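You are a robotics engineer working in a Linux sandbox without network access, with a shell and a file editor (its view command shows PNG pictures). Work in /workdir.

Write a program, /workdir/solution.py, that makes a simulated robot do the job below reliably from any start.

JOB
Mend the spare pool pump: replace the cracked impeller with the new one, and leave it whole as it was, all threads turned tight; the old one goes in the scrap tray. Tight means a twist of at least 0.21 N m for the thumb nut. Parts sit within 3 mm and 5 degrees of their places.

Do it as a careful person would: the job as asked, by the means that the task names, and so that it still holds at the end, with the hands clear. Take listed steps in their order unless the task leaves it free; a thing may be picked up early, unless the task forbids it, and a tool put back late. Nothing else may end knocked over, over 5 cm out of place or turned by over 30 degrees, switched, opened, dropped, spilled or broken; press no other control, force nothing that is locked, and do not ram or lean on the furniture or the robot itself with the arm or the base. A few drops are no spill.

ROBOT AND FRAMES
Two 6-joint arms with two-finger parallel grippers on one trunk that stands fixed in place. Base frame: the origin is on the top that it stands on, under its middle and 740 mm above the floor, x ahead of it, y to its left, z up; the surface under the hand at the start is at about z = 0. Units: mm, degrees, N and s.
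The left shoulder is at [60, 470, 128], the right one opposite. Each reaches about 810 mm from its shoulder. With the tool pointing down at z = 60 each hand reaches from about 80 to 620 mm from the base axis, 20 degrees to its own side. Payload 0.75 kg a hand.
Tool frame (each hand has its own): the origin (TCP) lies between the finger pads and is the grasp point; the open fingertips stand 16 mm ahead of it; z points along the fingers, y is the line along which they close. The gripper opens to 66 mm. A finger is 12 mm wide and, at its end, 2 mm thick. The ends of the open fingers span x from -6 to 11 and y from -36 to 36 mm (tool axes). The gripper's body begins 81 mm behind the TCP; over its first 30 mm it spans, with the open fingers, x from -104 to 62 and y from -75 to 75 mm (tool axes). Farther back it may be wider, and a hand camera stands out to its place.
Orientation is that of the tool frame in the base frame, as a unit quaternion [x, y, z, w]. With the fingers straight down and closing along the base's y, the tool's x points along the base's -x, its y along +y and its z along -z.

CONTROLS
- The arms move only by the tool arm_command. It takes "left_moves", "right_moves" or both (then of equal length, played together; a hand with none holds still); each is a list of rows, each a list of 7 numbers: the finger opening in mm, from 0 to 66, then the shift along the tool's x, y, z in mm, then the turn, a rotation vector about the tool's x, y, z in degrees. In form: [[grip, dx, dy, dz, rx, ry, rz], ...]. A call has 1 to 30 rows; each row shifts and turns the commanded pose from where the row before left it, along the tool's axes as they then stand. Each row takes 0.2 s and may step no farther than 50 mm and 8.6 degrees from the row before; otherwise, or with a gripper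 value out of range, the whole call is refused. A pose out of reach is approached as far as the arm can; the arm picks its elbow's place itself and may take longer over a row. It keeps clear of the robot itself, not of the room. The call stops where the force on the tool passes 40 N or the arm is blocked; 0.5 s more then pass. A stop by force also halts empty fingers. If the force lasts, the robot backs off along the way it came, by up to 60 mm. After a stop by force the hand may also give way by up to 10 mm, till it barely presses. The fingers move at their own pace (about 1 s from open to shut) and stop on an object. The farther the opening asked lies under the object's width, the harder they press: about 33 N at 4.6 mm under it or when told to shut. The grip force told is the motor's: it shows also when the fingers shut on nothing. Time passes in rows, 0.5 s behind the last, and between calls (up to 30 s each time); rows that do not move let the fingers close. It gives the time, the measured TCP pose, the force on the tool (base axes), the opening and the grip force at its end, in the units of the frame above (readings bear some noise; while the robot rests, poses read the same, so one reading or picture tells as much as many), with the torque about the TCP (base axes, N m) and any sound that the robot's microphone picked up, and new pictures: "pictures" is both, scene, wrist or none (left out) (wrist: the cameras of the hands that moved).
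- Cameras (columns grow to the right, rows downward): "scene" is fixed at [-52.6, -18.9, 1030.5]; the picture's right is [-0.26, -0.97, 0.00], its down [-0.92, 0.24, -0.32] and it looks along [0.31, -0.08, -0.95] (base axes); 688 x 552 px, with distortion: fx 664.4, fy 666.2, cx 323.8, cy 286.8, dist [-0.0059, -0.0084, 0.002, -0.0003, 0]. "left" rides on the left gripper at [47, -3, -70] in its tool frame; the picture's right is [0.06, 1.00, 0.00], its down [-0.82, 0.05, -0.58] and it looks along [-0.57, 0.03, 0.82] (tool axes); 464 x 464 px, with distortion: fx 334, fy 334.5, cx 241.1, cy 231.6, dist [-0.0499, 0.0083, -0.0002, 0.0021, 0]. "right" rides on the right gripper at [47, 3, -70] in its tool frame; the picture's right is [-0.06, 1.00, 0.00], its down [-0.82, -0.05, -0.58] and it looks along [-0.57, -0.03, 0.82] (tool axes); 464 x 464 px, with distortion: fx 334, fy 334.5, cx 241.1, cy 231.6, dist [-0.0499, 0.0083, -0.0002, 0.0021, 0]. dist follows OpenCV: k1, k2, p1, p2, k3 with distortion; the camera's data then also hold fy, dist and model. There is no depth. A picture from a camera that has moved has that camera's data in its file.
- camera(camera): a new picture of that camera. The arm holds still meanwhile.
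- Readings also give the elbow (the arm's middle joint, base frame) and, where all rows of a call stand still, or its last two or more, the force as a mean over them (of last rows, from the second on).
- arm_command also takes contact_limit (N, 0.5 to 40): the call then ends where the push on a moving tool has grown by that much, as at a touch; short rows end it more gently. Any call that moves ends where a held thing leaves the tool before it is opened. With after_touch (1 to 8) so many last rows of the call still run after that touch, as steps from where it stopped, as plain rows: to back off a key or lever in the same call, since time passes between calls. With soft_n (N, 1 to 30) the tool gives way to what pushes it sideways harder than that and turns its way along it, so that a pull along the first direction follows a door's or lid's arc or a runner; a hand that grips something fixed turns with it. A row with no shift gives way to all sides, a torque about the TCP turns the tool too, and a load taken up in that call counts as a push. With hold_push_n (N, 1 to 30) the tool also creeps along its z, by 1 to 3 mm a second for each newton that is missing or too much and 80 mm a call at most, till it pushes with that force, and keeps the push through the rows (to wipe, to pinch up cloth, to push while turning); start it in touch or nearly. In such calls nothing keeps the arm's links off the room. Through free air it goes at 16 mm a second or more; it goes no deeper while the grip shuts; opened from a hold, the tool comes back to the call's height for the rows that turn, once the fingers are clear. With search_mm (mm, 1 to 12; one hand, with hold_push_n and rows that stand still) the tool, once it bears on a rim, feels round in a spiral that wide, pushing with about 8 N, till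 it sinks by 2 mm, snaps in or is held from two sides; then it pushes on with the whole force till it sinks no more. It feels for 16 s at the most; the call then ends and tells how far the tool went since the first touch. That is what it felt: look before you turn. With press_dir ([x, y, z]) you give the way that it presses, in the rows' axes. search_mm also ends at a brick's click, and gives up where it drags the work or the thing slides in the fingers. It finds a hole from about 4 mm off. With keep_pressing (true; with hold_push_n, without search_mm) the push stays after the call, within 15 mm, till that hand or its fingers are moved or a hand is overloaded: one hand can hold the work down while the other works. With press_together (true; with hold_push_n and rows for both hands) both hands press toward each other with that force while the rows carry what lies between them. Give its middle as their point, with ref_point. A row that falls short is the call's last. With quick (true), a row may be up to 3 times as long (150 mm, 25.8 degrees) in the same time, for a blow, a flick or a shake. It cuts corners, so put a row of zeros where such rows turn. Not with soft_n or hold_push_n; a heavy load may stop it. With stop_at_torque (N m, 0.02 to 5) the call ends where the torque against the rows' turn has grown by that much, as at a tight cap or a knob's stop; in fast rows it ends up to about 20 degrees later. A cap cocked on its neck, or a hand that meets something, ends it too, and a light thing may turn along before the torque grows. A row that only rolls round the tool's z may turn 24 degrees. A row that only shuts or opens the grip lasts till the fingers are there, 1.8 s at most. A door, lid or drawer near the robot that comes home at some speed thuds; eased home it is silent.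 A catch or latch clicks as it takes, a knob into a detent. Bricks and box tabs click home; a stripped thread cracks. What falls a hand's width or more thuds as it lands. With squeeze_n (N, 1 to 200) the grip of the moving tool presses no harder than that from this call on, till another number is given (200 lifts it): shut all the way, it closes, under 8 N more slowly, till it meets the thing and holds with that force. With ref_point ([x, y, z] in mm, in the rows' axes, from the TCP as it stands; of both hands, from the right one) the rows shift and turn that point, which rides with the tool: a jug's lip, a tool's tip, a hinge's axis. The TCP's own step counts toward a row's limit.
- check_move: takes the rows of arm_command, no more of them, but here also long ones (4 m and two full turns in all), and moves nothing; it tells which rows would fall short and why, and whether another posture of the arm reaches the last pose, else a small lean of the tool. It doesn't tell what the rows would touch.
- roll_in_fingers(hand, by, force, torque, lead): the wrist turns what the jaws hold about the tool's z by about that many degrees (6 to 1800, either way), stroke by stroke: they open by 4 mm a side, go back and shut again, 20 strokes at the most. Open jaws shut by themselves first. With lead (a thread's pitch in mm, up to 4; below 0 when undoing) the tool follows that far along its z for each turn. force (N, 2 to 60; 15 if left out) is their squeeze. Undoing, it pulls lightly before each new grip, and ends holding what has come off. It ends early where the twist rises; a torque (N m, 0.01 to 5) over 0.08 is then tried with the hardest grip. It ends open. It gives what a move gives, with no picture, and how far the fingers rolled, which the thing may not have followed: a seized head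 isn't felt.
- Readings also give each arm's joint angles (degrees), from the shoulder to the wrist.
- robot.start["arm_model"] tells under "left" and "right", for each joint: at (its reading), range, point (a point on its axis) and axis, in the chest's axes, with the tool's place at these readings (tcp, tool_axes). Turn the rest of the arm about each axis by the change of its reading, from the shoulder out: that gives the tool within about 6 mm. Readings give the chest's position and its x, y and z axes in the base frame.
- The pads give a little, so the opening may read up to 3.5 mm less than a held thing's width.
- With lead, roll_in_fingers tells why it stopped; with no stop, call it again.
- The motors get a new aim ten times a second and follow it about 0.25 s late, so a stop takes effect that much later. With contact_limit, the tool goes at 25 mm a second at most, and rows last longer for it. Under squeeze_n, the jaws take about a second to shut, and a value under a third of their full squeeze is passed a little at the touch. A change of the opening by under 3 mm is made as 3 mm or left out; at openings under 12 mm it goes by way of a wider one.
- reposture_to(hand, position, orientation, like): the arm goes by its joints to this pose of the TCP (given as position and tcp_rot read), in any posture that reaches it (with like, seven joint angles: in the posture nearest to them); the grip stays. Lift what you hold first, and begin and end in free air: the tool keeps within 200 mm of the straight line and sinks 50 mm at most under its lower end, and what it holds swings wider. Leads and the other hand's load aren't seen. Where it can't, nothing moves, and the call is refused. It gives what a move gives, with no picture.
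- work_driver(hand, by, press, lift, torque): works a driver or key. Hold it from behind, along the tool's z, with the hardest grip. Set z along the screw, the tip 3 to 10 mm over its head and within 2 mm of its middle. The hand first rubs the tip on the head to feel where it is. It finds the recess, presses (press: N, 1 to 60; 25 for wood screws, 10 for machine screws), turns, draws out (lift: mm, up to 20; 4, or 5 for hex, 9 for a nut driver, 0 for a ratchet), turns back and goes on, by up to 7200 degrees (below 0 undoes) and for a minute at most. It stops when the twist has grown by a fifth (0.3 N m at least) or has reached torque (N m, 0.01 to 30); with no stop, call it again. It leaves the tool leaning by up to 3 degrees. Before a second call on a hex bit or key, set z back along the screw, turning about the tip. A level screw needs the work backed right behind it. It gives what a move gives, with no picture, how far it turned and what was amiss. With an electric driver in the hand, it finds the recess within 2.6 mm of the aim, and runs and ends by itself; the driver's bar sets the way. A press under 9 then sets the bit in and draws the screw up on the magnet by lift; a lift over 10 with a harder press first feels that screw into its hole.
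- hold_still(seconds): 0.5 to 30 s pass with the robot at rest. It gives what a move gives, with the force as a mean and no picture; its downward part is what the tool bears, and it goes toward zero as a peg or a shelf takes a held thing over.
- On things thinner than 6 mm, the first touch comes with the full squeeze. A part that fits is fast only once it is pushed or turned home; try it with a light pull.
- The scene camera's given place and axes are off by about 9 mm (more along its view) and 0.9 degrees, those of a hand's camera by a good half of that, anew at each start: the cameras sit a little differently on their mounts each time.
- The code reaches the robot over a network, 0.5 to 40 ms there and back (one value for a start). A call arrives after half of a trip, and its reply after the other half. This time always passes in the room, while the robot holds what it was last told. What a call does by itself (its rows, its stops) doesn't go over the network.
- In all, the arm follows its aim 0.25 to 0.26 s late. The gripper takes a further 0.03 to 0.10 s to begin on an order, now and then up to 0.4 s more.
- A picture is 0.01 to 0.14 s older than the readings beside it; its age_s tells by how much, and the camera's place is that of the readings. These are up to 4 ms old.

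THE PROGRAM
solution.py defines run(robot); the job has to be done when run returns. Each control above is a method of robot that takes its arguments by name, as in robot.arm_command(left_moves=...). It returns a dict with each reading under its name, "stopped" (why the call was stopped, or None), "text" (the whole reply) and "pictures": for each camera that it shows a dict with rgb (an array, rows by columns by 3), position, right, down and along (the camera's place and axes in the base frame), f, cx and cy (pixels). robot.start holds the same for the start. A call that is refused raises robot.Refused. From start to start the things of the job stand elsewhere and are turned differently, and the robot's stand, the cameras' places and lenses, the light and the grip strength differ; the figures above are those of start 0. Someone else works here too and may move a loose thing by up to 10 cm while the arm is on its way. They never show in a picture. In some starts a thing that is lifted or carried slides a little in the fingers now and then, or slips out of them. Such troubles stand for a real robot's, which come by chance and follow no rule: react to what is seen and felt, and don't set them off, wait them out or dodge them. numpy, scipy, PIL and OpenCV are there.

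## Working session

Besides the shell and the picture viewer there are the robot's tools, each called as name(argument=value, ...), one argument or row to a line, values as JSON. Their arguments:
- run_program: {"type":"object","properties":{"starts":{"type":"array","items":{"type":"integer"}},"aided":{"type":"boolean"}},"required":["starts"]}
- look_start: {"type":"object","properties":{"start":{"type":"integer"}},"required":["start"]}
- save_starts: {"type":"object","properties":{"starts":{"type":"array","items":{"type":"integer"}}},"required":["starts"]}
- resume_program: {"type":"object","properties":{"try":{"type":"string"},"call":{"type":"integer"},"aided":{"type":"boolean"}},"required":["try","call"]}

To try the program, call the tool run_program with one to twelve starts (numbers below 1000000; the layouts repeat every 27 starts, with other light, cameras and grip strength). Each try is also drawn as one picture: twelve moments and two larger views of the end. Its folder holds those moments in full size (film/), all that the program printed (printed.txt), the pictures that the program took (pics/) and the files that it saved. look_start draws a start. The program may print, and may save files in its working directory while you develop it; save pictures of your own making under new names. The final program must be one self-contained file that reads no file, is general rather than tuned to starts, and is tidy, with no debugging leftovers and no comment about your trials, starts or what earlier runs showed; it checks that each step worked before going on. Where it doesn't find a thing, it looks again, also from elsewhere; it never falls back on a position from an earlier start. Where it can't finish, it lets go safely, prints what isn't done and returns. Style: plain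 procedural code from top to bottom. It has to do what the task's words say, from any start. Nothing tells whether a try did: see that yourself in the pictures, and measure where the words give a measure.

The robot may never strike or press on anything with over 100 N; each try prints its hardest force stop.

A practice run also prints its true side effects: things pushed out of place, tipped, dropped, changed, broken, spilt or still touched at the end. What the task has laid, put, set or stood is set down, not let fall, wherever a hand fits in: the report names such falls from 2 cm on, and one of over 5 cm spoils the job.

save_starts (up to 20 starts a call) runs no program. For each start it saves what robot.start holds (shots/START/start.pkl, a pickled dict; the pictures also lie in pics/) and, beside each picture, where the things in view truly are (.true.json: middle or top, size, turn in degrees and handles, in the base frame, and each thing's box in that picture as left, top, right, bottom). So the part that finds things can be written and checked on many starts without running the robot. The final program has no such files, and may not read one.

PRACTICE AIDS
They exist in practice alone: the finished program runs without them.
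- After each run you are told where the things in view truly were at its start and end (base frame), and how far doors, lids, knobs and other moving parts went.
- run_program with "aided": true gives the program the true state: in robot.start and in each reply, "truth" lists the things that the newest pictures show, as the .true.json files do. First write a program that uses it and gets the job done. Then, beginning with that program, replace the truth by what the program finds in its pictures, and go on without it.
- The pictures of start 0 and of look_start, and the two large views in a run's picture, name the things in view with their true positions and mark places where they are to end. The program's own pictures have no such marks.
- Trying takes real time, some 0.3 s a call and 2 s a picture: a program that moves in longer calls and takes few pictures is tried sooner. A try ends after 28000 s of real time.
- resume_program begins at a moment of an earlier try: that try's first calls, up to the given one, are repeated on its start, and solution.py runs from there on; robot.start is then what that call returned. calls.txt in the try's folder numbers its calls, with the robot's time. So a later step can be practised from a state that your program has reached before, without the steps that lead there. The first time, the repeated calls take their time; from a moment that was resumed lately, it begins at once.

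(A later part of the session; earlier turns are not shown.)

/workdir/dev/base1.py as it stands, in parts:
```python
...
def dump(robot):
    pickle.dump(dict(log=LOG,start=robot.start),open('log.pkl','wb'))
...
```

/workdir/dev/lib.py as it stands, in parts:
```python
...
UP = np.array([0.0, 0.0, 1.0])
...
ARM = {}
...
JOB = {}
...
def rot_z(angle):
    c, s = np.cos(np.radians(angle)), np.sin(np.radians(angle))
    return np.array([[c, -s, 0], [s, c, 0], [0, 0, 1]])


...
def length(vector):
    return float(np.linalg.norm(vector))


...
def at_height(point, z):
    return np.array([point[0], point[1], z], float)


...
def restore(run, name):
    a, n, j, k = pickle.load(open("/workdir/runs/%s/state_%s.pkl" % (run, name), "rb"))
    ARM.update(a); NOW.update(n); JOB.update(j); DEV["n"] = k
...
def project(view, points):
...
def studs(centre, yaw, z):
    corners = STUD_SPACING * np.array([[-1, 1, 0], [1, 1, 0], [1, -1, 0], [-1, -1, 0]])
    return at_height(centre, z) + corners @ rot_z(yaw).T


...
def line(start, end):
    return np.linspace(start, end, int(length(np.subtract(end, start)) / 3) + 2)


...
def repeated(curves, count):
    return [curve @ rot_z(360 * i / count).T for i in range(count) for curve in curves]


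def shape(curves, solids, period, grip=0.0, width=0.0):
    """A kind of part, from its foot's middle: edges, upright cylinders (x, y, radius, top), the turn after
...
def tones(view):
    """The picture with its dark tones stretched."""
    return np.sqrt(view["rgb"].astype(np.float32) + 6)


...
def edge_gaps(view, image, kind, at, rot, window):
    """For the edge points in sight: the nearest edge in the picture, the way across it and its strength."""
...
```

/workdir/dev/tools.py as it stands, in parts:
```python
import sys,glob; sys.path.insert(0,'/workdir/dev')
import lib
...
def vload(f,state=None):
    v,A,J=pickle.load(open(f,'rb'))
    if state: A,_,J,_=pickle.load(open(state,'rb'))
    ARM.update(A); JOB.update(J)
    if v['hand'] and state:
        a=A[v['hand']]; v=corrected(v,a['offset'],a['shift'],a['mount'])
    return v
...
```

View /workdir/pics/m.png

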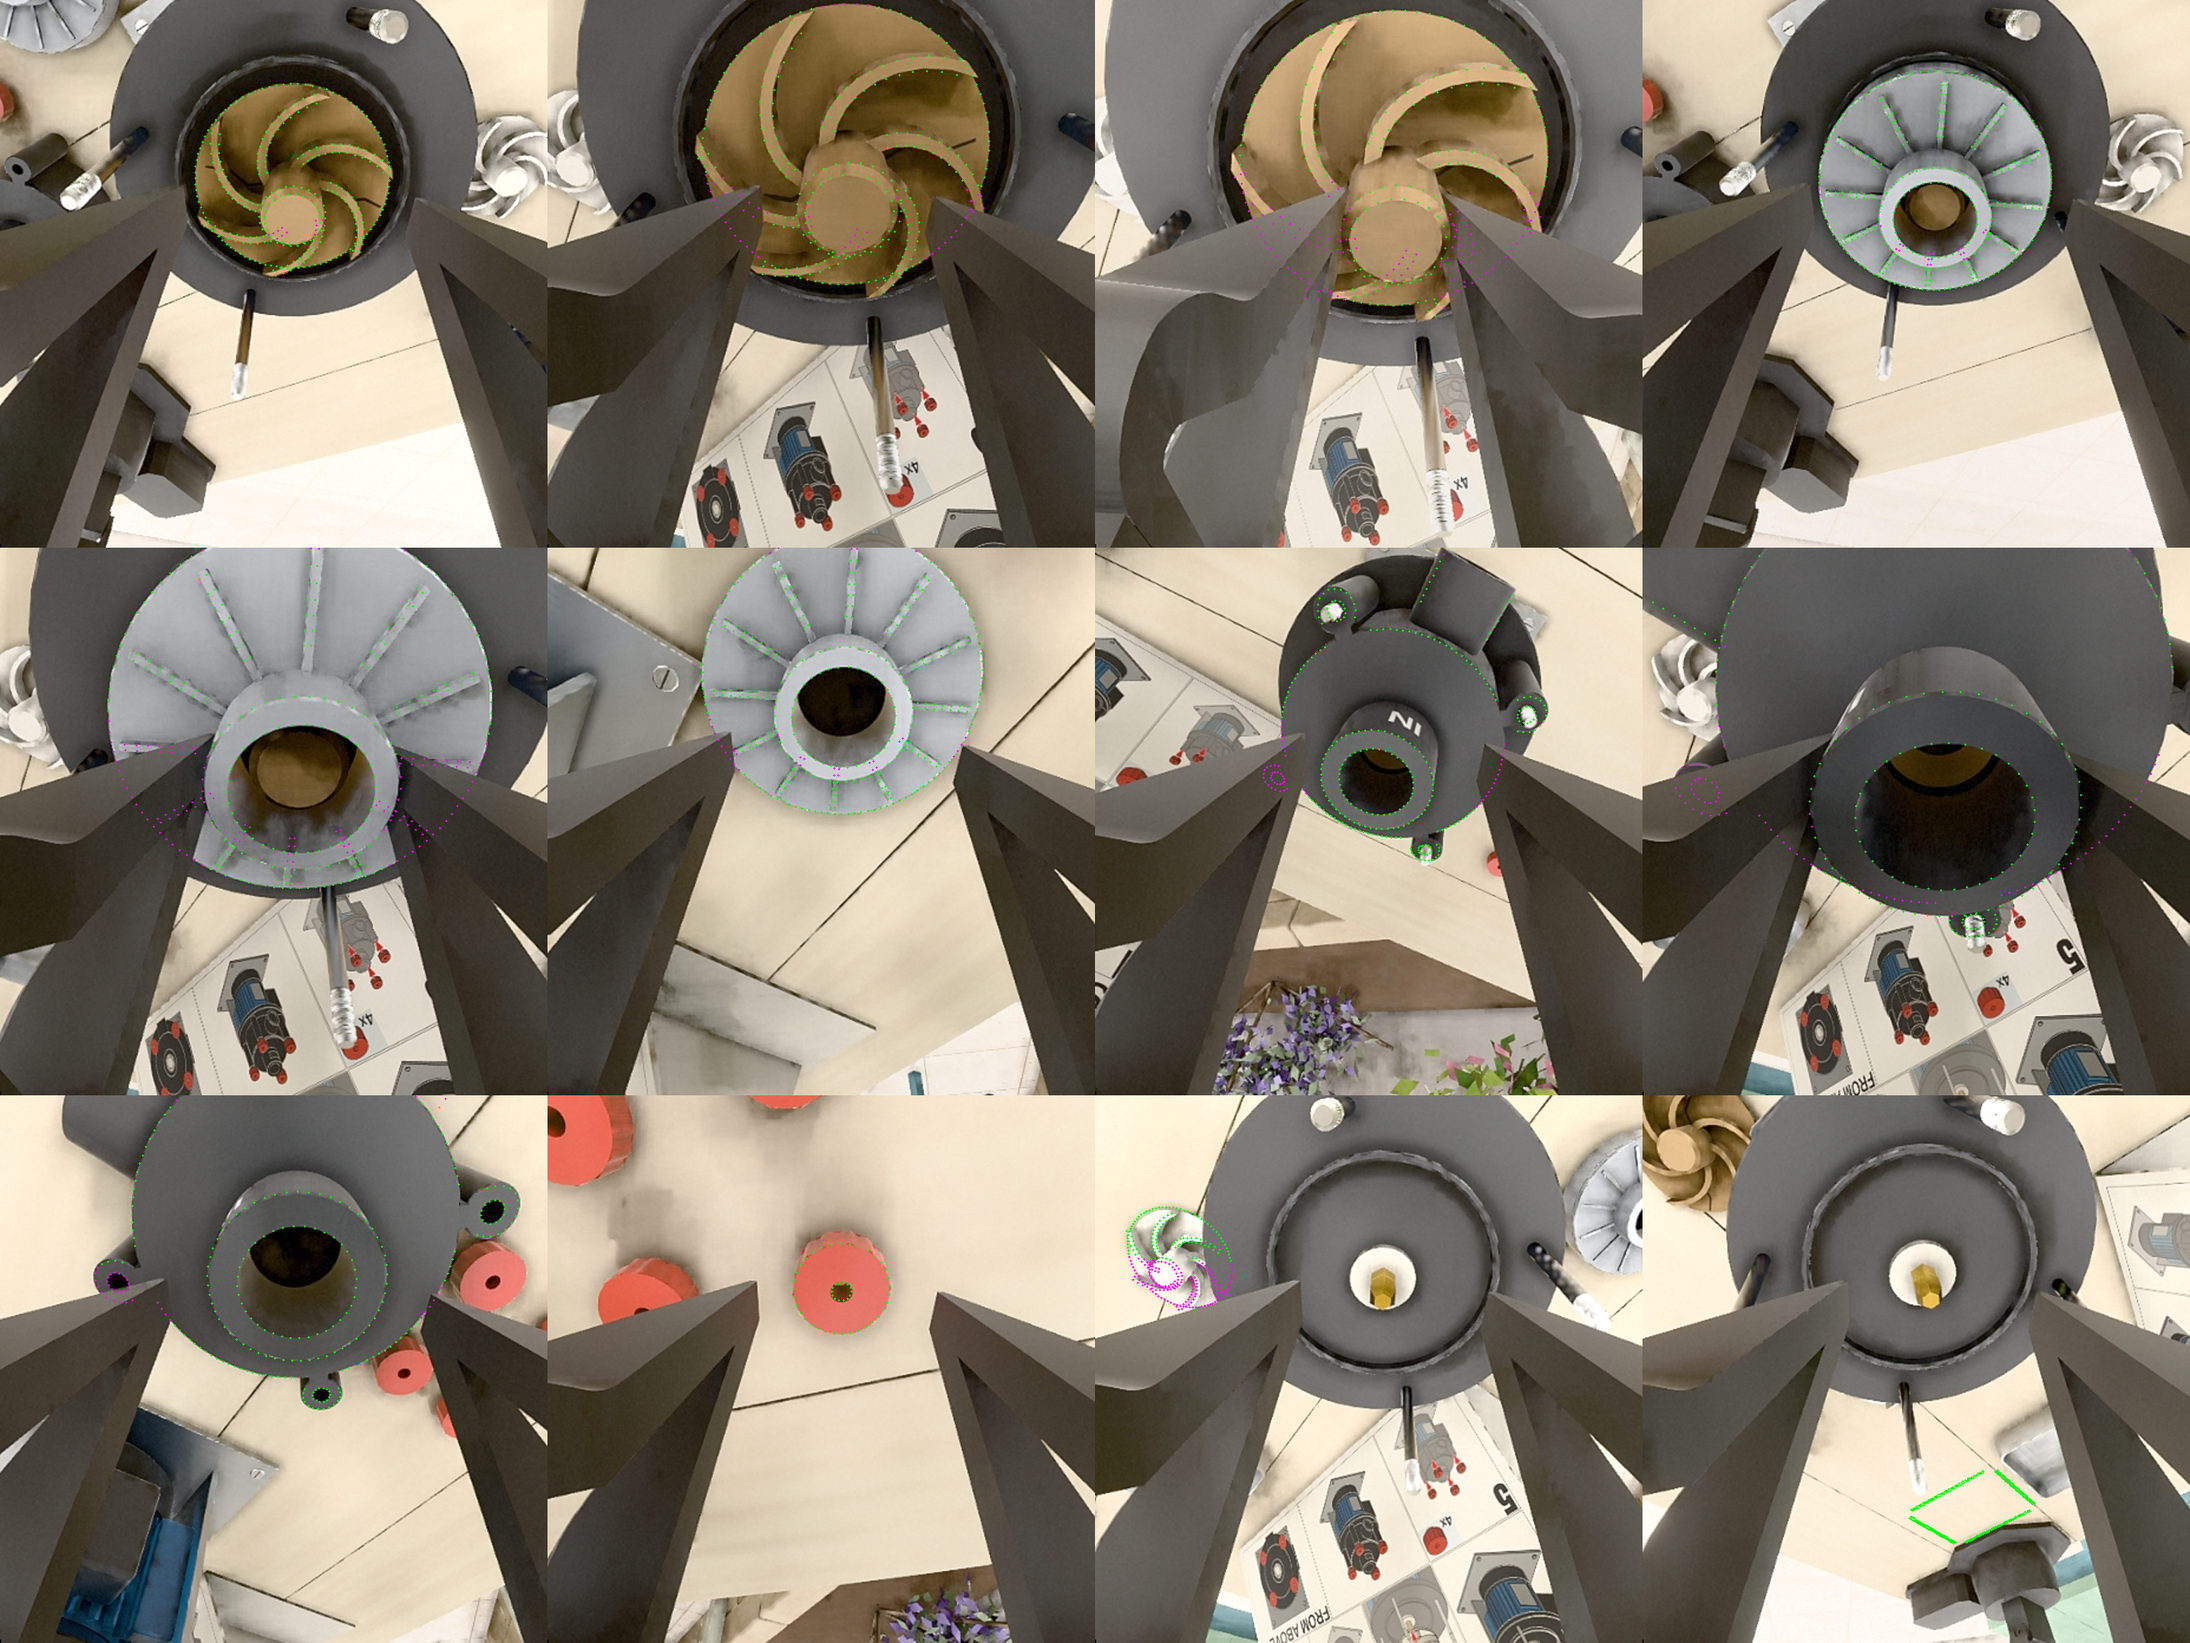

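```bash
cd /workdir; cat > dev/tune.py <<'E'
import sys,time; sys.path.insert(0,'/workdir/dev')
from tools import *
def tune(files,make,p0,at,yaw,fixz=True,sig=1.0):
    vs=[vload(f) for f in files]; ims=[cv2.GaussianBlur(tones(v),(0,0),0.8) for v in vs]
    x=np.r_[0,0,0,0,np.zeros(len(p0))]
    def M(x): return make(*(np.array(p0)+x[4:])),np.array(at)+x[:3],rot_z(yaw+x[3])
    for w in (1.0,.7,.5,.5,.4,.4):
        k,a,r=M(x); F=[edge_gaps(v,im,k,a,r,max(1,w*334/length(a+UP*k['grip']-v['at']))) for v,im in zip(vs,ims)]
        def res(x):
            k,a,r=M(x)
            return np.concatenate([np.sum((project(v,a+k['points'][f[0]]@r.T)-f[1])*f[2],1)*f[3] for v,f in zip(vs,F)]+[x[4:]/sig,[x[2]*(100 if fixz else .1),x[3]*.1]])
        x=least_squares(res,x,loss='cauchy',f_scale=.6).x
    print('pose',np.array(at)+x[:3],yaw+x[3],'params',np.array(p0)+x[4:],'med',np.median(np.abs(res(x))))
def rg(r,z,n,c=(0,0),a=0,b=360):
    t=np.radians(np.linspace(a,b,n,endpoint=False)); return at_height(c,z)+r*np.c_[np.cos(t),np.sin(t),0*t]
G=lambda *p:[f for q in p for f in sorted(glob.glob('/workdir/runs/'+q))]
c=[281.12,112.16]
def imp(r1,z1,r2,z2,r3,z3,v1,v2,v3,vz):
    def ve(side):
        radii=np.linspace(15,37.5,13); ang=np.radians(115.7-v1*(radii-25)+v3*0.01*(radii-25)**2)
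        m=np.c_[radii*np.cos(ang),radii*np.sin(ang),np.full(13,vz)]; n=np.cross(np.gradient(m,axis=0),UP)
        return m+v2*side*n/np.linalg.norm(n,axis=1,keepdims=True)
    return shape([rg(r1,z1,24),rg(r2,z2,28),rg(r3,z3,96)]+repeated([ve(-1),ve(1)],6),[(0,0,39,2),(0,0,12,28)],60,23.7,24)
tune(G('016_start0/views/*impeller*','016_start0/views/*above*','017_start0/views/*gripped*'),imp,[10,31,12,29,40,3,2.68,1.5,0,12],c+[142],1.27)
def dif(r1,z1,r2,r3,z3,w,rz):
    return shape([rg(r1,z1,36),rg(r2,z1,48),rg(r3,z3,100)]+repeated([line((25,s,rz),(42,s,rz)) for s in (-w,w)],12),[(0,0,45,24),(0,0,20,45)],30,39,40)
tune(G('015_start0/views/*diffuser*','016_start0/views/*gripped*'),dif,[15,46,20,46,25.4,.75,27.4],c+[138],1.27)
def hou(r1,z1,r2,r3,z3,rh,rb,s,pw,pz):
    B=(s,s)
    return shape([rg(r1,z1,38),rg(r2,z1,56)]+[line((-60,q,pz),(-80,q,pz)) for q in (-pw,pw)]+repeated([rg(r3,z3,25,a=-34,b=36),rg(rh,z3,14,B),rg(rb,z3,14,B,-80,170)],4),[(0,0,53,53),(0,0,24,85)],360,67,48)
tune(G('012_start0/views/*housing*','015_start0/views/*gripped*','015_start0/views/*around*'),hou,[16,86,24,54.2,54,3.75,8,45.6,17,30],c+[138],1.27)
tune(G('015_start0/views/*parked*'),hou,[16,86,24,54.2,54,3.75,8,45.6,17,30],[288.4,333,0],1.2)
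def nut(r1,r2,z): return shape([rg(r1,z,36),rg(r2,z,14)],[(0,0,14,18)],0,13,30)
vload(G('012_start0/views/*housing*')[0])
N=studs(JOB['pump'],JOB['yaw'],192)
import pickle
for n in N:
    fs=G('008_start0/views/*calib*'); 
    vs=[vload(f,'/workdir/runs/008_start0/state_calib.pkl') for f in fs]
    for i,v in enumerate(vs): pickle.dump((v,ARM,JOB),open('/tmp/v%d.pkl'%i,'wb'))
    tune(['/tmp/v%d.pkl'%i for i in range(len(vs))],nut,[14.7,3,19],n,0); print('   ',n)
E
python3 dev/tune.py
```

```text
pose [280.69 112.6  142.  ] 1.234053771670919 params [ 9.51 31.36 11.55 29.22 40.11  3.15  2.57  1.49 -0.16 12.21] med 0.38710662562611714
pose [280.84 112.68 138.  ] 1.3366233610403784 params [14.83 46.39 19.71 46.03 25.9   0.89 28.72] med 0.34520302932576746
pose [280.98 112.39 138.  ] 1.20738208064885 params [15.94 85.93 23.71 54.55 53.34  2.99  8.86 45.55 16.86 35.25] med 0.40849536934749164
pose [288.46 332.86   0.  ] 1.037373276442643 params [15.89 86.36 23.88 54.37 53.78  3.63  8.77 45.62 18.74 30.06] med 0.18909038022545016
pose [234.57 156.66 192.  ] -0.08747435856130459 params [14.67  3.24 19.17] med 0.3120969367740799
    [234.52 156.74 192.  ]
pose [325.68 158.71 192.  ] 0.12099789643579885 params [14.61  3.2  18.99] med 0.22443196431418355
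    [325.7  158.76 192.  ]
pose [327.69  67.53 192.  ] -0.045591358280368234 params [14.58  3.13 18.94] med 0.17132293976834534
    [327.72  67.58 192.  ]
pose [236.57  65.74 192.  ] 0.10230665090616912 params [14.55  3.19 19.29] med 0.2466508988617897
    [236.54  65.56 192.  ]
```

```bash
cd /workdir; ls; ls dev dev/old; wc -l dev/*.py dev/old/*.py; cat dev/build.sh
```

```text
dev
pics
runs
shots
solution.py
start0
dev:
an1.py
an2.py
an3.py
an4.py
base0.py
base1.py
build.sh
kin.py
lib.py
mont.py
old
p0_dev.py
p1_core.py
p2_calib.py
p3_parts.py
t1.py
t2.py
t3.py
t4.py
t5.py
t6.py
t7.py
t8.py
t9.py
tools.py
tune.py
vm.py

dev/old:
p3_moves.py
   13 dev/an1.py
   49 dev/an2.py
   47 dev/an3.py
   17 dev/an4.py
   37 dev/base0.py
   73 dev/base1.py
   27 dev/kin.py
  656 dev/lib.py
   18 dev/mont.py
   41 dev/p0_dev.py
  252 dev/p1_core.py
  204 dev/p2_calib.py
  159 dev/p3_parts.py
   27 dev/t1.py
   24 dev/t2.py
   28 dev/t3.py
   16 dev/t4.py
   18 dev/t5.py
   21 dev/t6.py
   21 dev/t7.py
   26 dev/t8.py
   17 dev/t9.py
   53 dev/tools.py
   41 dev/tune.py
    9 dev/vm.py
  114 dev/old/p3_moves.py
 2008 total
#!/bin/bash
# build.sh tail.py : development build
cd /workdir/dev; cat p1_core.py p0_dev.py $(ls p[2-8]_*.py) > lib.py; cat lib.py $1 > ../solution.py; python3 -m py_compile ../solution.py; rm -rf ../__pycache__
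```

```bash
cd /workdir/dev; cat p1_core.py p0_dev.py
```

```text
"""Replaces the cracked impeller of the pool pump."""
import cv2
import numpy as np
from scipy.ndimage import gaussian_filter, map_coordinates
from scipy.optimize import least_squares
from scipy.spatial.transform import Rotation

# The arms: links in mm, joints in degrees (the third of the seven read joints is rigid and left out).
SIDE = {"left": 1, "right": -1}
SHOULDER = {h: np.array([60.0, 470.0 * s, 128.0]) for h, s in SIDE.items()}
SENSE = {"left": np.array([-1, 1, 1, -1, 1, -1.0]), "right": np.ones(6)}
UPPER_ARM, FOREARM, HAND, ELBOW_BEND = 305.8, 300.0, 199.65, 11.25
JOINT_LOW = np.array([-170, -100, 30, -100, 5, -171.0])
JOINT_HIGH = np.array([170, 66, 170, 100, 122, 171.0])
FRICTION = np.array([0.25, 0.58, 0.38, 0.1, 0.15, 0.27])
DOWN = np.diag([-1.0, 1.0, -1.0])
UP = np.array([0.0, 0.0, 1.0])
FINGERTIP = 15.7

ARM = {}
NOW = {}
JOB = {}


class Trouble(Exception):
    """A step can't be finished."""


# ---------------------------------------------------------------- kinematics

def rot_y(angle):
    c, s = np.cos(np.radians(angle)), np.sin(np.radians(angle))
    return np.array([[c, 0, s], [0, 1, 0], [-s, 0, c]])


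def rot_z(angle):
    c, s = np.cos(np.radians(angle)), np.sin(np.radians(angle))
    return np.array([[c, -s, 0], [s, c, 0], [0, 0, 1]])


def to_vector(rot):
    return Rotation.from_matrix(rot).as_rotvec(degrees=True)


def to_matrix(vector):
    return Rotation.from_rotvec(vector, degrees=True).as_matrix()


def length(vector):
    return float(np.linalg.norm(vector))


def bearing(vector):
    return float(np.degrees(np.arctan2(vector[1], vector[0])))


def wrap(angle, period=360):
    return (angle + period / 2) % period - period / 2


def at_height(point, z):
    return np.array([point[0], point[1], z], float)


def forward(hand, q):
    a = q * SENSE[hand]
    plane = rot_z(a[0])
    fore = plane @ rot_y(a[1] + a[2])
    rot = fore @ rot_z(a[3]) @ rot_y(a[4]) @ rot_z(a[5])
    upper = (plane @ rot_y(a[1] + ELBOW_BEND))[:, 2]
    return SHOULDER[hand] + UPPER_ARM * upper + FOREARM * fore[:, 2] + HAND * rot[:, 2], rot


def inverse(hand, point, rot):
    """The elbow-up joints for a pose; a pose too far away gives the stretched arm."""
    w = point - HAND * rot[:, 2] - SHOULDER[hand]
    c = np.clip((w @ w - UPPER_ARM ** 2 - FOREARM ** 2) / (2 * UPPER_ARM * FOREARM), -1, 1)
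    bend = np.arccos(c)
    lean = np.arctan2(np.hypot(w[0], w[1]), w[2]) - np.arctan2(FOREARM * np.sin(bend), UPPER_ARM + FOREARM * c)
    arm = [bearing(w), np.degrees(lean) - ELBOW_BEND, np.degrees(bend) + ELBOW_BEND]
    m = (rot_z(arm[0]) @ rot_y(arm[1] + arm[2])).T @ rot
    wrist = [np.arctan2(m[1, 2], m[0, 2]), np.arccos(np.clip(m[2, 2], -1, 1)), np.arctan2(m[2, 1], -m[2, 0])]
    return np.r_[arm, np.degrees(wrist)] * SENSE[hand]


def joints_for(hand, point, rot):
    """The joint readings at which the hand truly has this pose."""
    return inverse(hand, point - ARM[hand]["shift"], rot) - ARM[hand]["offset"]


def within_range(q, margin=0.0):
    return bool(np.all(q >= JOINT_LOW + margin) and np.all(q <= JOINT_HIGH - margin / 3))


def reaches(hand, point, rot, margin=0.0):
    return within_range(joints_for(hand, point, rot), margin)


def read_pose(hand):
    return np.array(NOW[hand + "_position"], float), Rotation.from_quat(NOW[hand + "_tcp_rot"]).as_matrix()


def read_joints(hand):
    coarse = np.delete(np.array(NOW[hand + "_joint angles"], float), 2)
    fine = inverse(hand, *read_pose(hand))
    return fine if np.abs(fine - coarse).max() < 2 else coarse


def true_pose(hand):
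    point, rot = forward(hand, read_joints(hand) + ARM[hand]["offset"])
    return point + ARM[hand]["shift"], rot


def facing(hand, point, tilt=0.0, turn=0.0):
    """Fingers down and leaning away from the shoulder by tilt, the whole then turned about the vertical."""
    return rot_z(bearing(point - SHOULDER[hand]) + turn) @ rot_y(-tilt) @ DOWN


def sag(q):
    """How far each joint's aim has to lead it to bear the arm's weight."""
    tool = 0.08 * np.sin(np.radians(q[1] + q[2] + q[4]))
    fore = 0.45 * np.sin(np.radians(q[1] + q[2])) + tool
    upper = 0.75 * np.sin(np.radians(q[1] + ELBOW_BEND)) + fore
    return np.array([0, -1.37 * upper, -1.05 * fore, 0, -3 * tool - 0.1, 0])


# ---------------------------------------------------------------- motion

def call(robot, control, **arguments):
    reply = getattr(robot, control)(**arguments)
    NOW.update({key: value for key, value in reply.items() if key != "pictures"})
    trace(control, arguments, reply)  # DEV
    return reply


def adopt_pose(hand, slack=None):
    """Takes up where a control that moves by itself, or a stop, has left the arm."""
    arm, q = ARM[hand], read_joints(hand)
    arm["q"] = q
    if slack is None:
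        arm["lean"] = np.zeros(6)
        arm["aim"] = forward(hand, q + sag(q) + arm["bias"])
    else:
        arm["aim"] = read_pose(hand)


def play(robot, hand, path, grips=None, rest=0, **options):
    """Takes the joints through path, a row for each, with the aims led by sag and friction."""
    arm = ARM[hand]
    rows, states = [], []
    (point, rot), last, lean = arm["aim"], arm["q"], arm["lean"]
    for i, q in enumerate(path):
        lean = np.clip(lean + (q - last) / 0.04, -1, 1)
        aim = forward(hand, q + sag(q) + arm["friction"] * lean + arm["bias"])
        shift, turn = aim[0] - point, to_vector(rot.T @ aim[1])
        parts = int(max(length(shift) / 49, length(turn) / 8.4)) + 1
        if length(shift) < 0.15 and length(turn[:2]) < 0.15 and abs(turn[2]) > 8:
            shift, turn, parts = np.zeros(3), turn * [0, 0, 1], int(abs(turn[2]) / 23.9) + 1
        grip = arm["grip"] if grips is None else grips[i]
        for _ in range(parts):
            row = np.round(np.r_[grip, rot.T @ shift / parts, turn / parts], 1)
            rows.append([float(value) for value in row])
            point, rot = point + rot @ row[1:4], rot @ to_matrix(row[4:])
            states.append(((point, rot), q, lean))
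        last = q
    arm["grip"] = rows[-1][0]
    rows += [[arm["grip"], 0, 0, 0, 0, 0, 0]] * rest
    states += states[-1:] * rest
    pictures = options.pop("pictures", None)
    calls = (len(rows) + 29) // 30
    for part in np.array_split(np.arange(len(rows)), calls):
        if pictures and part[-1] == len(rows) - 1:
            options["pictures"] = pictures
        reply = call(robot, "arm_command", **{hand + "_moves": [rows[i] for i in part]}, **options)
        if reply["stopped"]:
            adopt_pose(hand, slack=True)
            break
        arm["aim"], arm["q"], arm["lean"] = states[part[-1]]
    return reply


def joint_path(hand, start, goal, step=40.0):
    """Joint settings from start to goal that ease in and out, none farther apart than a row allows."""
    for count in range(1, 200):
        shares = np.linspace(0, 1, count + 1)
        path = [start + (goal - start) * s for s in 0.6 * shares + 0.4 * (3 * shares ** 2 - 2 * shares ** 3)]
        poses = [forward(hand, q) for q in path]
        if all(length(b[0] - a[0]) <= step and length(to_vector(a[1].T @ b[1])) <= 7.5
               for a, b in zip(poses, poses[1:])):
            break
    return path[1:]


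def planned_pose(hand):
    point, rot = forward(hand, ARM[hand]["q"] + ARM[hand]["offset"])
    return point + ARM[hand]["shift"], rot


def straight_path(hand, start, goal, step):
    turn = to_vector(start[1].T @ goal[1])
    count = int(max(length(goal[0] - start[0]) / step, length(turn) / 7)) + 1
    return [joints_for(hand, start[0] + (goal[0] - start[0]) * s, start[1] @ to_matrix(turn * s))
            for s in np.linspace(0, 1, count + 1)[1:]]


def glide(robot, hand, point, rot, step=15.0, **options):
    """Moves the hand in a straight line."""
    path = straight_path(hand, planned_pose(hand), (point, rot), step)
    if not all(within_range(q, -4) for q in path):
        raise Trouble("a place is out of the %s arm's reach" % hand)
    return play(robot, hand, path, **options)


def swing(robot, hand, point, rot, **options):
    """Moves the hand through free air by its joints."""
    goal = joints_for(hand, point, rot)
    if not within_range(goal, -4):
        raise Trouble("a place is out of the %s arm's reach" % hand)
    return play(robot, hand, joint_path(hand, ARM[hand]["q"], goal), **options)


def settle(robot, hand, point, rot, within=0.6, tries=6):
    """In free air, corrects the aim until the hand has the pose; gives the distance that is left."""
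    arm, goal = ARM[hand], joints_for(hand, point, rot)
    for attempt in range(tries + 1):
        q = read_joints(hand)
        arm["bias"] = np.clip(arm["bias"] + (arm["q"] - q) * (0.7 if attempt == 0 else 0.4), -4, 4)
        arm["q"] = q
        now, now_rot = true_pose(hand)
        miss = max(length((now - point) * [1, 1, 0.5]), length(to_vector(now_rot.T @ rot)) * 0.7)
        note("settle", attempt, now - point, to_vector(now_rot @ rot.T), arm["bias"])  # DEV
        if miss < within or attempt == tries:
            return miss
        play(robot, hand, [np.where(np.abs(goal - q) > 0.04, goal, q)], rest=1)


def set_grip(robot, hand, opening, **options):
    ARM[hand]["grip"] = float(opening)
    return call(robot, "arm_command", **{hand + "_moves": [[float(opening), 0, 0, 0, 0, 0, 0]]}, **options)


def opening(hand):
    return NOW[hand + "_grip_width"]


def start_arms(robot):
    NOW.update(robot.start)
    for hand in SIDE:
        ARM[hand] = {"offset": np.zeros(6), "shift": np.zeros(3), "mount": np.zeros(6), "bias": np.zeros(6),
                     "friction": FRICTION.copy(), "grip": 66.0}
        adopt_pose(hand)


# DEV-BEGIN
import pickle, time, os
np.set_printoptions(precision=2, suppress=True, linewidth=220)
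DEV = {"n": 0, "log": None, "t0": time.time(), "views": []}
def note(*a):
    if DEV["log"] is None: DEV["log"] = open("notes.txt", "w")
    print("[%d %.0fs]" % (DEV["n"], NOW.get("time", 0)), *[("%.2f" % v if isinstance(v, (float, np.floating)) else v) for v in a], file=DEV["log"], flush=True)
def trace(control, arguments, reply):
    DEV["n"] += 1
    if reply.get("stopped"): note("STOPPED", control, reply["stopped"])
    extra = [l for l in reply.get("text", "").split("\n") if not l.startswith(("time:", "left_", "right_", "chest", "left joints", "right joints", "taken", "stops so far"))]
    if extra and not reply.get("stopped"): note("TEXT", control, " | ".join(extra)[:400])
def checkpoint(name):
    note("CHECKPOINT", name)
    pickle.dump((ARM, NOW, JOB, DEV["n"]), open("state_%s.pkl" % name, "wb"))
def restore(run, name):
    a, n, j, k = pickle.load(open("/workdir/runs/%s/state_%s.pkl" % (run, name), "rb"))
    ARM.update(a); NOW.update(n); JOB.update(j); DEV["n"] = k
def keep(view, tag):
    os.makedirs("views", exist_ok=True)
    name = "%04d_%s" % (DEV["n"], tag)
    pickle.dump((dict(view, truth=NOW.get("truth")), ARM, JOB), open("views/%s.pkl" % name, "wb"))
def truth(name, near=None):
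    t = [t for t in NOW.get("truth") or [] if t["name"] == name]
    if near is not None: t = sorted(t, key=lambda t: length(np.array(t["centre"][:2]) - near[:2]))
    return (t[0]["centre"], t[0]["yaw"], t[0]["tilt"]) if t else None
# DEV-END

# DEV-BEGIN
def resync(robot, h):
    ARM[h]['bias'][:] = 0
    p, R = forward(h, ARM[h]['q'] + sag(ARM[h]['q']))
    call(robot, 'reposture_to', hand=h, position=[float(x) for x in p], orientation=[float(x) for x in Rotation.from_matrix(R).as_quat()], like=NOW[h + '_joint angles'])
    ARM[h]['aim'] = (p, R); ARM[h]['lean'][:] = 0
def tour(robot, h, target, tag, views=((0, 0, 150), (10, 70, 150), (10, -70, 150), (35, 0, 150), (0, 150, 150))):
    for tilt, turn, d in views:
        p, R = viewing_pose(h, target, tilt, turn, d)
        if reaches(h, p, R):
            swing(robot, h, p, R); look(robot, h, tag)
# DEV-END
```

```bash
cd /workdir/dev; cat p2_calib.py
```

```text
# ---------------------------------------------------------------- cameras

def make_view(picture, hand=None):
    """A picture with its camera's data; that of a hand also with the arm's readings and corrections."""
    u, _, vt = np.linalg.svd(np.array([picture["right"], picture["down"], picture["along"]], float).T)
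    view = {"rgb": np.asarray(picture["rgb"]), "at": np.array(picture["position"], float), "rot": u @ vt,
            "lens": np.array([[picture["f"], 0, picture["cx"]], [0, picture.get("fy", picture["f"]), picture["cy"]],
                              [0, 0, 1]], float),
            "dist": np.array(picture.get("dist", np.zeros(5)), float), "hand": hand}
    if hand:
        view["q"], view["opening"] = read_joints(hand), opening(hand)
        point, rot = forward(hand, view["q"])
        view["read_at"], view["read_rot"] = rot.T @ (view["at"] - point), rot.T @ view["rot"]
        view = corrected(view, ARM[hand]["offset"], ARM[hand]["shift"], ARM[hand]["mount"])
    return view


def corrected(view, offset, shift, mount):
    point, rot = forward(view["hand"], view["q"] + offset)
    return dict(view, tcp=point + shift, tool=rot, at=point + shift + rot @ (view["read_at"] + mount[:3]),
                rot=rot @ to_matrix(mount[3:]) @ view["read_rot"])


def look(robot, hand, tag=""):
    """A picture from a hand at rest."""
    view = make_view(set_grip(robot, hand, ARM[hand]["grip"], pictures="wrist")["pictures"][hand], hand)
    keep(view, tag)  # DEV
    return view


def project(view, points):
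    local = (np.asarray(points, float) - view["at"]) @ view["rot"]
    depth = np.maximum(local[..., 2], 1e-3)
    x, y = np.clip(local[..., 0] / depth, -2, 2), np.clip(local[..., 1] / depth, -2, 2)
    k1, k2, p1, p2, k3 = view["dist"]
    r2 = x * x + y * y
    radial = 1 + r2 * (k1 + r2 * (k2 + r2 * k3))
    bent = np.stack([x * radial + 2 * p1 * x * y + p2 * (r2 + 2 * x * x),
                     y * radial + p1 * (r2 + 2 * y * y) + 2 * p2 * x * y], -1)
    return bent * np.diag(view["lens"])[:2] + view["lens"][:2, 2]


def rays(view, pixels):
    flat = cv2.undistortPoints(np.array(pixels, float).reshape(-1, 1, 2), view["lens"], view["dist"])[:, 0]
    return np.c_[flat, np.ones(len(flat))] @ view["rot"].T


def on_level(view, pixels, z):
    """Where the pixels' rays meet the level z."""
    ray = rays(view, pixels)
    return view["at"] + ray * ((z - view["at"][2]) / np.minimum(ray[:, 2:], -1e-3))


def sample(image, pixels):
    return map_coordinates(image, [pixels[..., 1], pixels[..., 0]], order=1, mode="nearest")


def inside(view, pixels, border=2):
    rows, columns = view["rgb"].shape[:2]
    return np.all((pixels >= border) & (pixels <= [columns - 1 - border, rows - 1 - border]), -1)


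def brightness(view):
    return view["rgb"].astype(np.float32).mean(2)


def redness(view):
    rgb = cv2.GaussianBlur(view["rgb"].astype(np.float32), (0, 0), 0.7)
    return (rgb[..., 0] - np.maximum(rgb[..., 1], rgb[..., 2])) / (rgb[..., 0] + 25)


def nut_holes(view):
    """The pixels at the middle of the holes in the red nuts' tops."""
    red = gaussian_filter(view["rgb"][..., 0].astype(np.float32) - view["rgb"][..., 1:].max(2), 0.6)
    filled = cv2.morphologyEx(red, cv2.MORPH_CLOSE, cv2.getStructuringElement(cv2.MORPH_ELLIPSE, (31, 31)))
    count, labels, stats, _ = cv2.connectedComponentsWithStats(((red < 0.6 * filled) & (filled > 45)).astype(np.uint8))
    is_red, found = redness(view) > 0.33, []
    for label in range(1, count):
        left, top, width, height, area = stats[label]
        if not 12 < area < 700 or max(width, height) > 32:
            continue
        hole = cv2.dilate((labels == label).astype(np.uint8), np.ones((5, 5), np.uint8))
        ring = cv2.dilate(hole, np.ones((5, 5), np.uint8)) > hole
        level = np.median(red[ring])
        if is_red[ring].mean() < 0.97 or np.percentile(red[ring], 4) < 0.75 * level or \
                not inside(view, np.array([[left, top], [left + width, top + height]]), 3).all():
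            continue
        weight = np.clip((0.85 * level - red) / (0.3 * level), 0, 1) * hole
        rows, columns = np.nonzero(weight)
        found.append(np.average(np.c_[columns, rows], axis=0, weights=weight[rows, columns]))
    return np.array(found).reshape(-1, 2)


# ---------------------------------------------------------------- calibration

STUD_SPACING, NUT_TOP = 45.6, 211.0


def studs(centre, yaw, z):
    corners = STUD_SPACING * np.array([[-1, 1, 0], [1, 1, 0], [1, -1, 0], [-1, -1, 0]])
    return at_height(centre, z) + corners @ rot_z(yaw).T


def finger_corner(side, width):
    return np.array([-1.52, side * (width / 2 - 0.1), FINGERTIP])


def finger_corners(views):
    """The pixels of the open fingertips' far corners, from the outline that all views have in common."""
    view = views[0]
    grey = gaussian_filter(np.log(np.max([brightness(v) for v in views], axis=0) + 15), 0.7)
    slope = np.gradient(grey)
    found = []
    for side in (-1, 1):
        corner = finger_corner(side, view["opening"])
        tip, inner = corner + [10, 0, 0], corner + [-3.5, 0.8 * side, -25]
        pixels = project(view, view["tcp"] + np.array([corner, tip, inner]) @ view["tool"].T)
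        edges = []
        for end in pixels[1:]:
            along = (end - pixels[0]) / length(end - pixels[0])
            outward = np.array([along[1], -along[0]]) * np.sign(-side * along[1])
            edges.append((pixels[0] + np.linspace(0.15, 0.8, 16)[:, None] * (end - pixels[0]), outward))
        shifts = np.stack(np.meshgrid(np.arange(-60, 61), np.arange(-60, 61)), -1).reshape(-1, 2)
        scores = []
        for points, outward in edges:
            rise = gaussian_filter(slope[1] * outward[0] + slope[0] * outward[1], 1.5)
            scores.append(np.sqrt(np.maximum(sample(rise, points + shifts[:, None]), 0)).mean(1))
        shift = shifts[np.argmax(scores[0] * scores[1])]
        lines = []
        for points, outward in edges:
            steps = np.arange(-7, 7.01, 0.25)
            profile = sample(np.exp(grey), (points + shift)[:, None] + steps[:, None] * outward)
            low, high = profile[:, :4].mean(1, keepdims=True), profile[:, -4:].mean(1, keepdims=True)
            share = np.clip(((profile - low) / np.maximum(high - low, 1) - 0.25) / 0.5, 0, 1)
            crossing = points + shift + (7.125 - 0.25 * share.sum(1))[:, None] * outward
            dx, dy, x, y = cv2.fitLine(crossing.astype(np.float32), cv2.DIST_L1, 0, 1e-3, 1e-3).ravel()
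            lines.append(np.cross([x, y, 1], [x + dx, y + dy, 1.0]))
        meeting = np.cross(*lines)
        found.append(meeting[:2] / meeting[2])
    return np.array(found)


def viewing_pose(hand, target, tilt, turn, distance, above=0.14):
    """A pose from which the target shows in the upper half of the picture, clear of the fingers."""
    rot = facing(hand, target, tilt) @ rot_z(turn)
    sight = rot @ (np.array([-0.57, 0, 0.82]) + above * np.array([0.82, 0, 0.58]))
    return target - distance * sight / length(sight) - rot @ [47, 0, -70], rot


def fit_arm(hand, views, corners, pump_known):
    """Fits the joints' offsets, the camera's mount and the pump's place to the nuts and fingertips seen."""
    arm = ARM[hand]
    spread = np.r_[1, 0.4, 0.5, 3, 1.5, 3, [6] * 3, [6] * 3, [0.5] * 3, [1e-3 if pump_known else 200] * 3]

    def model(x):
        nuts = studs(JOB["pump"] + [x[15], x[16], 0], JOB["yaw"] + x[17], NUT_TOP)
        return [corrected(view, x[:6], x[6:9], x[9:15]) for view in views], nuts

    def misses(x, pairs):
        seen, nuts = model(x)
        out = [(project(view, nuts[which]) - pixels).ravel() for view, (which, pixels) in zip(seen, pairs)]
        if corners is not None:
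            tips = np.array([finger_corner(side, views[0]["opening"]) for side in (-1, 1)])
            out.append((project(seen[0], seen[0]["tcp"] + tips @ seen[0]["tool"].T) - corners).ravel())
        return np.concatenate(out + [0.3 * x / spread])

    x = np.r_[arm["offset"], arm["shift"], arm["mount"], 0, 0, 0]
    for gate, scale in ((32, 8), (12, 1), (3, 0.4)):
        seen, nuts = model(x)
        pairs = []
        for view in seen:
            gaps = np.linalg.norm(on_level(view, view["holes"], NUT_TOP)[:, None] - nuts, axis=2) \
                if len(view["holes"]) else np.zeros((0, 4))
            near = gaps.min(1) < gate
            pairs.append((gaps.argmin(1)[near], view["holes"][near]))
        x = least_squares(misses, x, args=(pairs,), loss="soft_l1", f_scale=scale, x_scale=np.minimum(spread, 5)).x
    count = sum(len(which) for which, _ in pairs)
    rest = misses(x, pairs)[:-len(x)]
    note("fit", hand, count, "off", x[:6], "shift", x[6:9], "mount", x[9:15], "pump", x[15:], "med", np.median(np.abs(rest)), "max", np.abs(rest).max(initial=0), "tips", rest[-4:])  # DEV
    arm["offset"], arm["shift"], arm["mount"] = x[:6], x[6:9], x[9:15]
    JOB["pump"], JOB["yaw"] = JOB["pump"] + [x[15], x[16], 0], JOB["yaw"] + x[17]
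    return count, float(np.median(np.abs(rest))) if count else 99.0


def calibrate(robot, hand, pump_known):
    """Looks at the four nuts from several sides and learns where this hand and its camera truly are."""
    views = []
    for tilt, turn, distance in ((10, 0, 215), (22, 55, 190), (5, 100, 190), (0, 35, 175), (28, 0, 180),
                                 (0, -35, 175), (5, -100, 190), (22, -55, 190), (12, 0, 175)):
        for extra in np.arange(0, 50, 2.5):
            point, rot = viewing_pose(hand, at_height(JOB["pump"], NUT_TOP), tilt + extra, turn, distance)
            point[2] = max(point[2], 268)
            if reaches(hand, point, rot, 2):
                swing(robot, hand, point, rot)
                views.append(look(robot, hand, "calib"))
                views[-1]["holes"] = nut_holes(views[-1])
                break
        if len(views) == 1:
            fit_arm(hand, views, None, pump_known)
    count, rest = fit_arm(hand, views, finger_corners(views), pump_known)
    if count < 14 or rest > 0.8:
        raise Trouble("the %s hand's camera can't make out the nuts" % hand)
```

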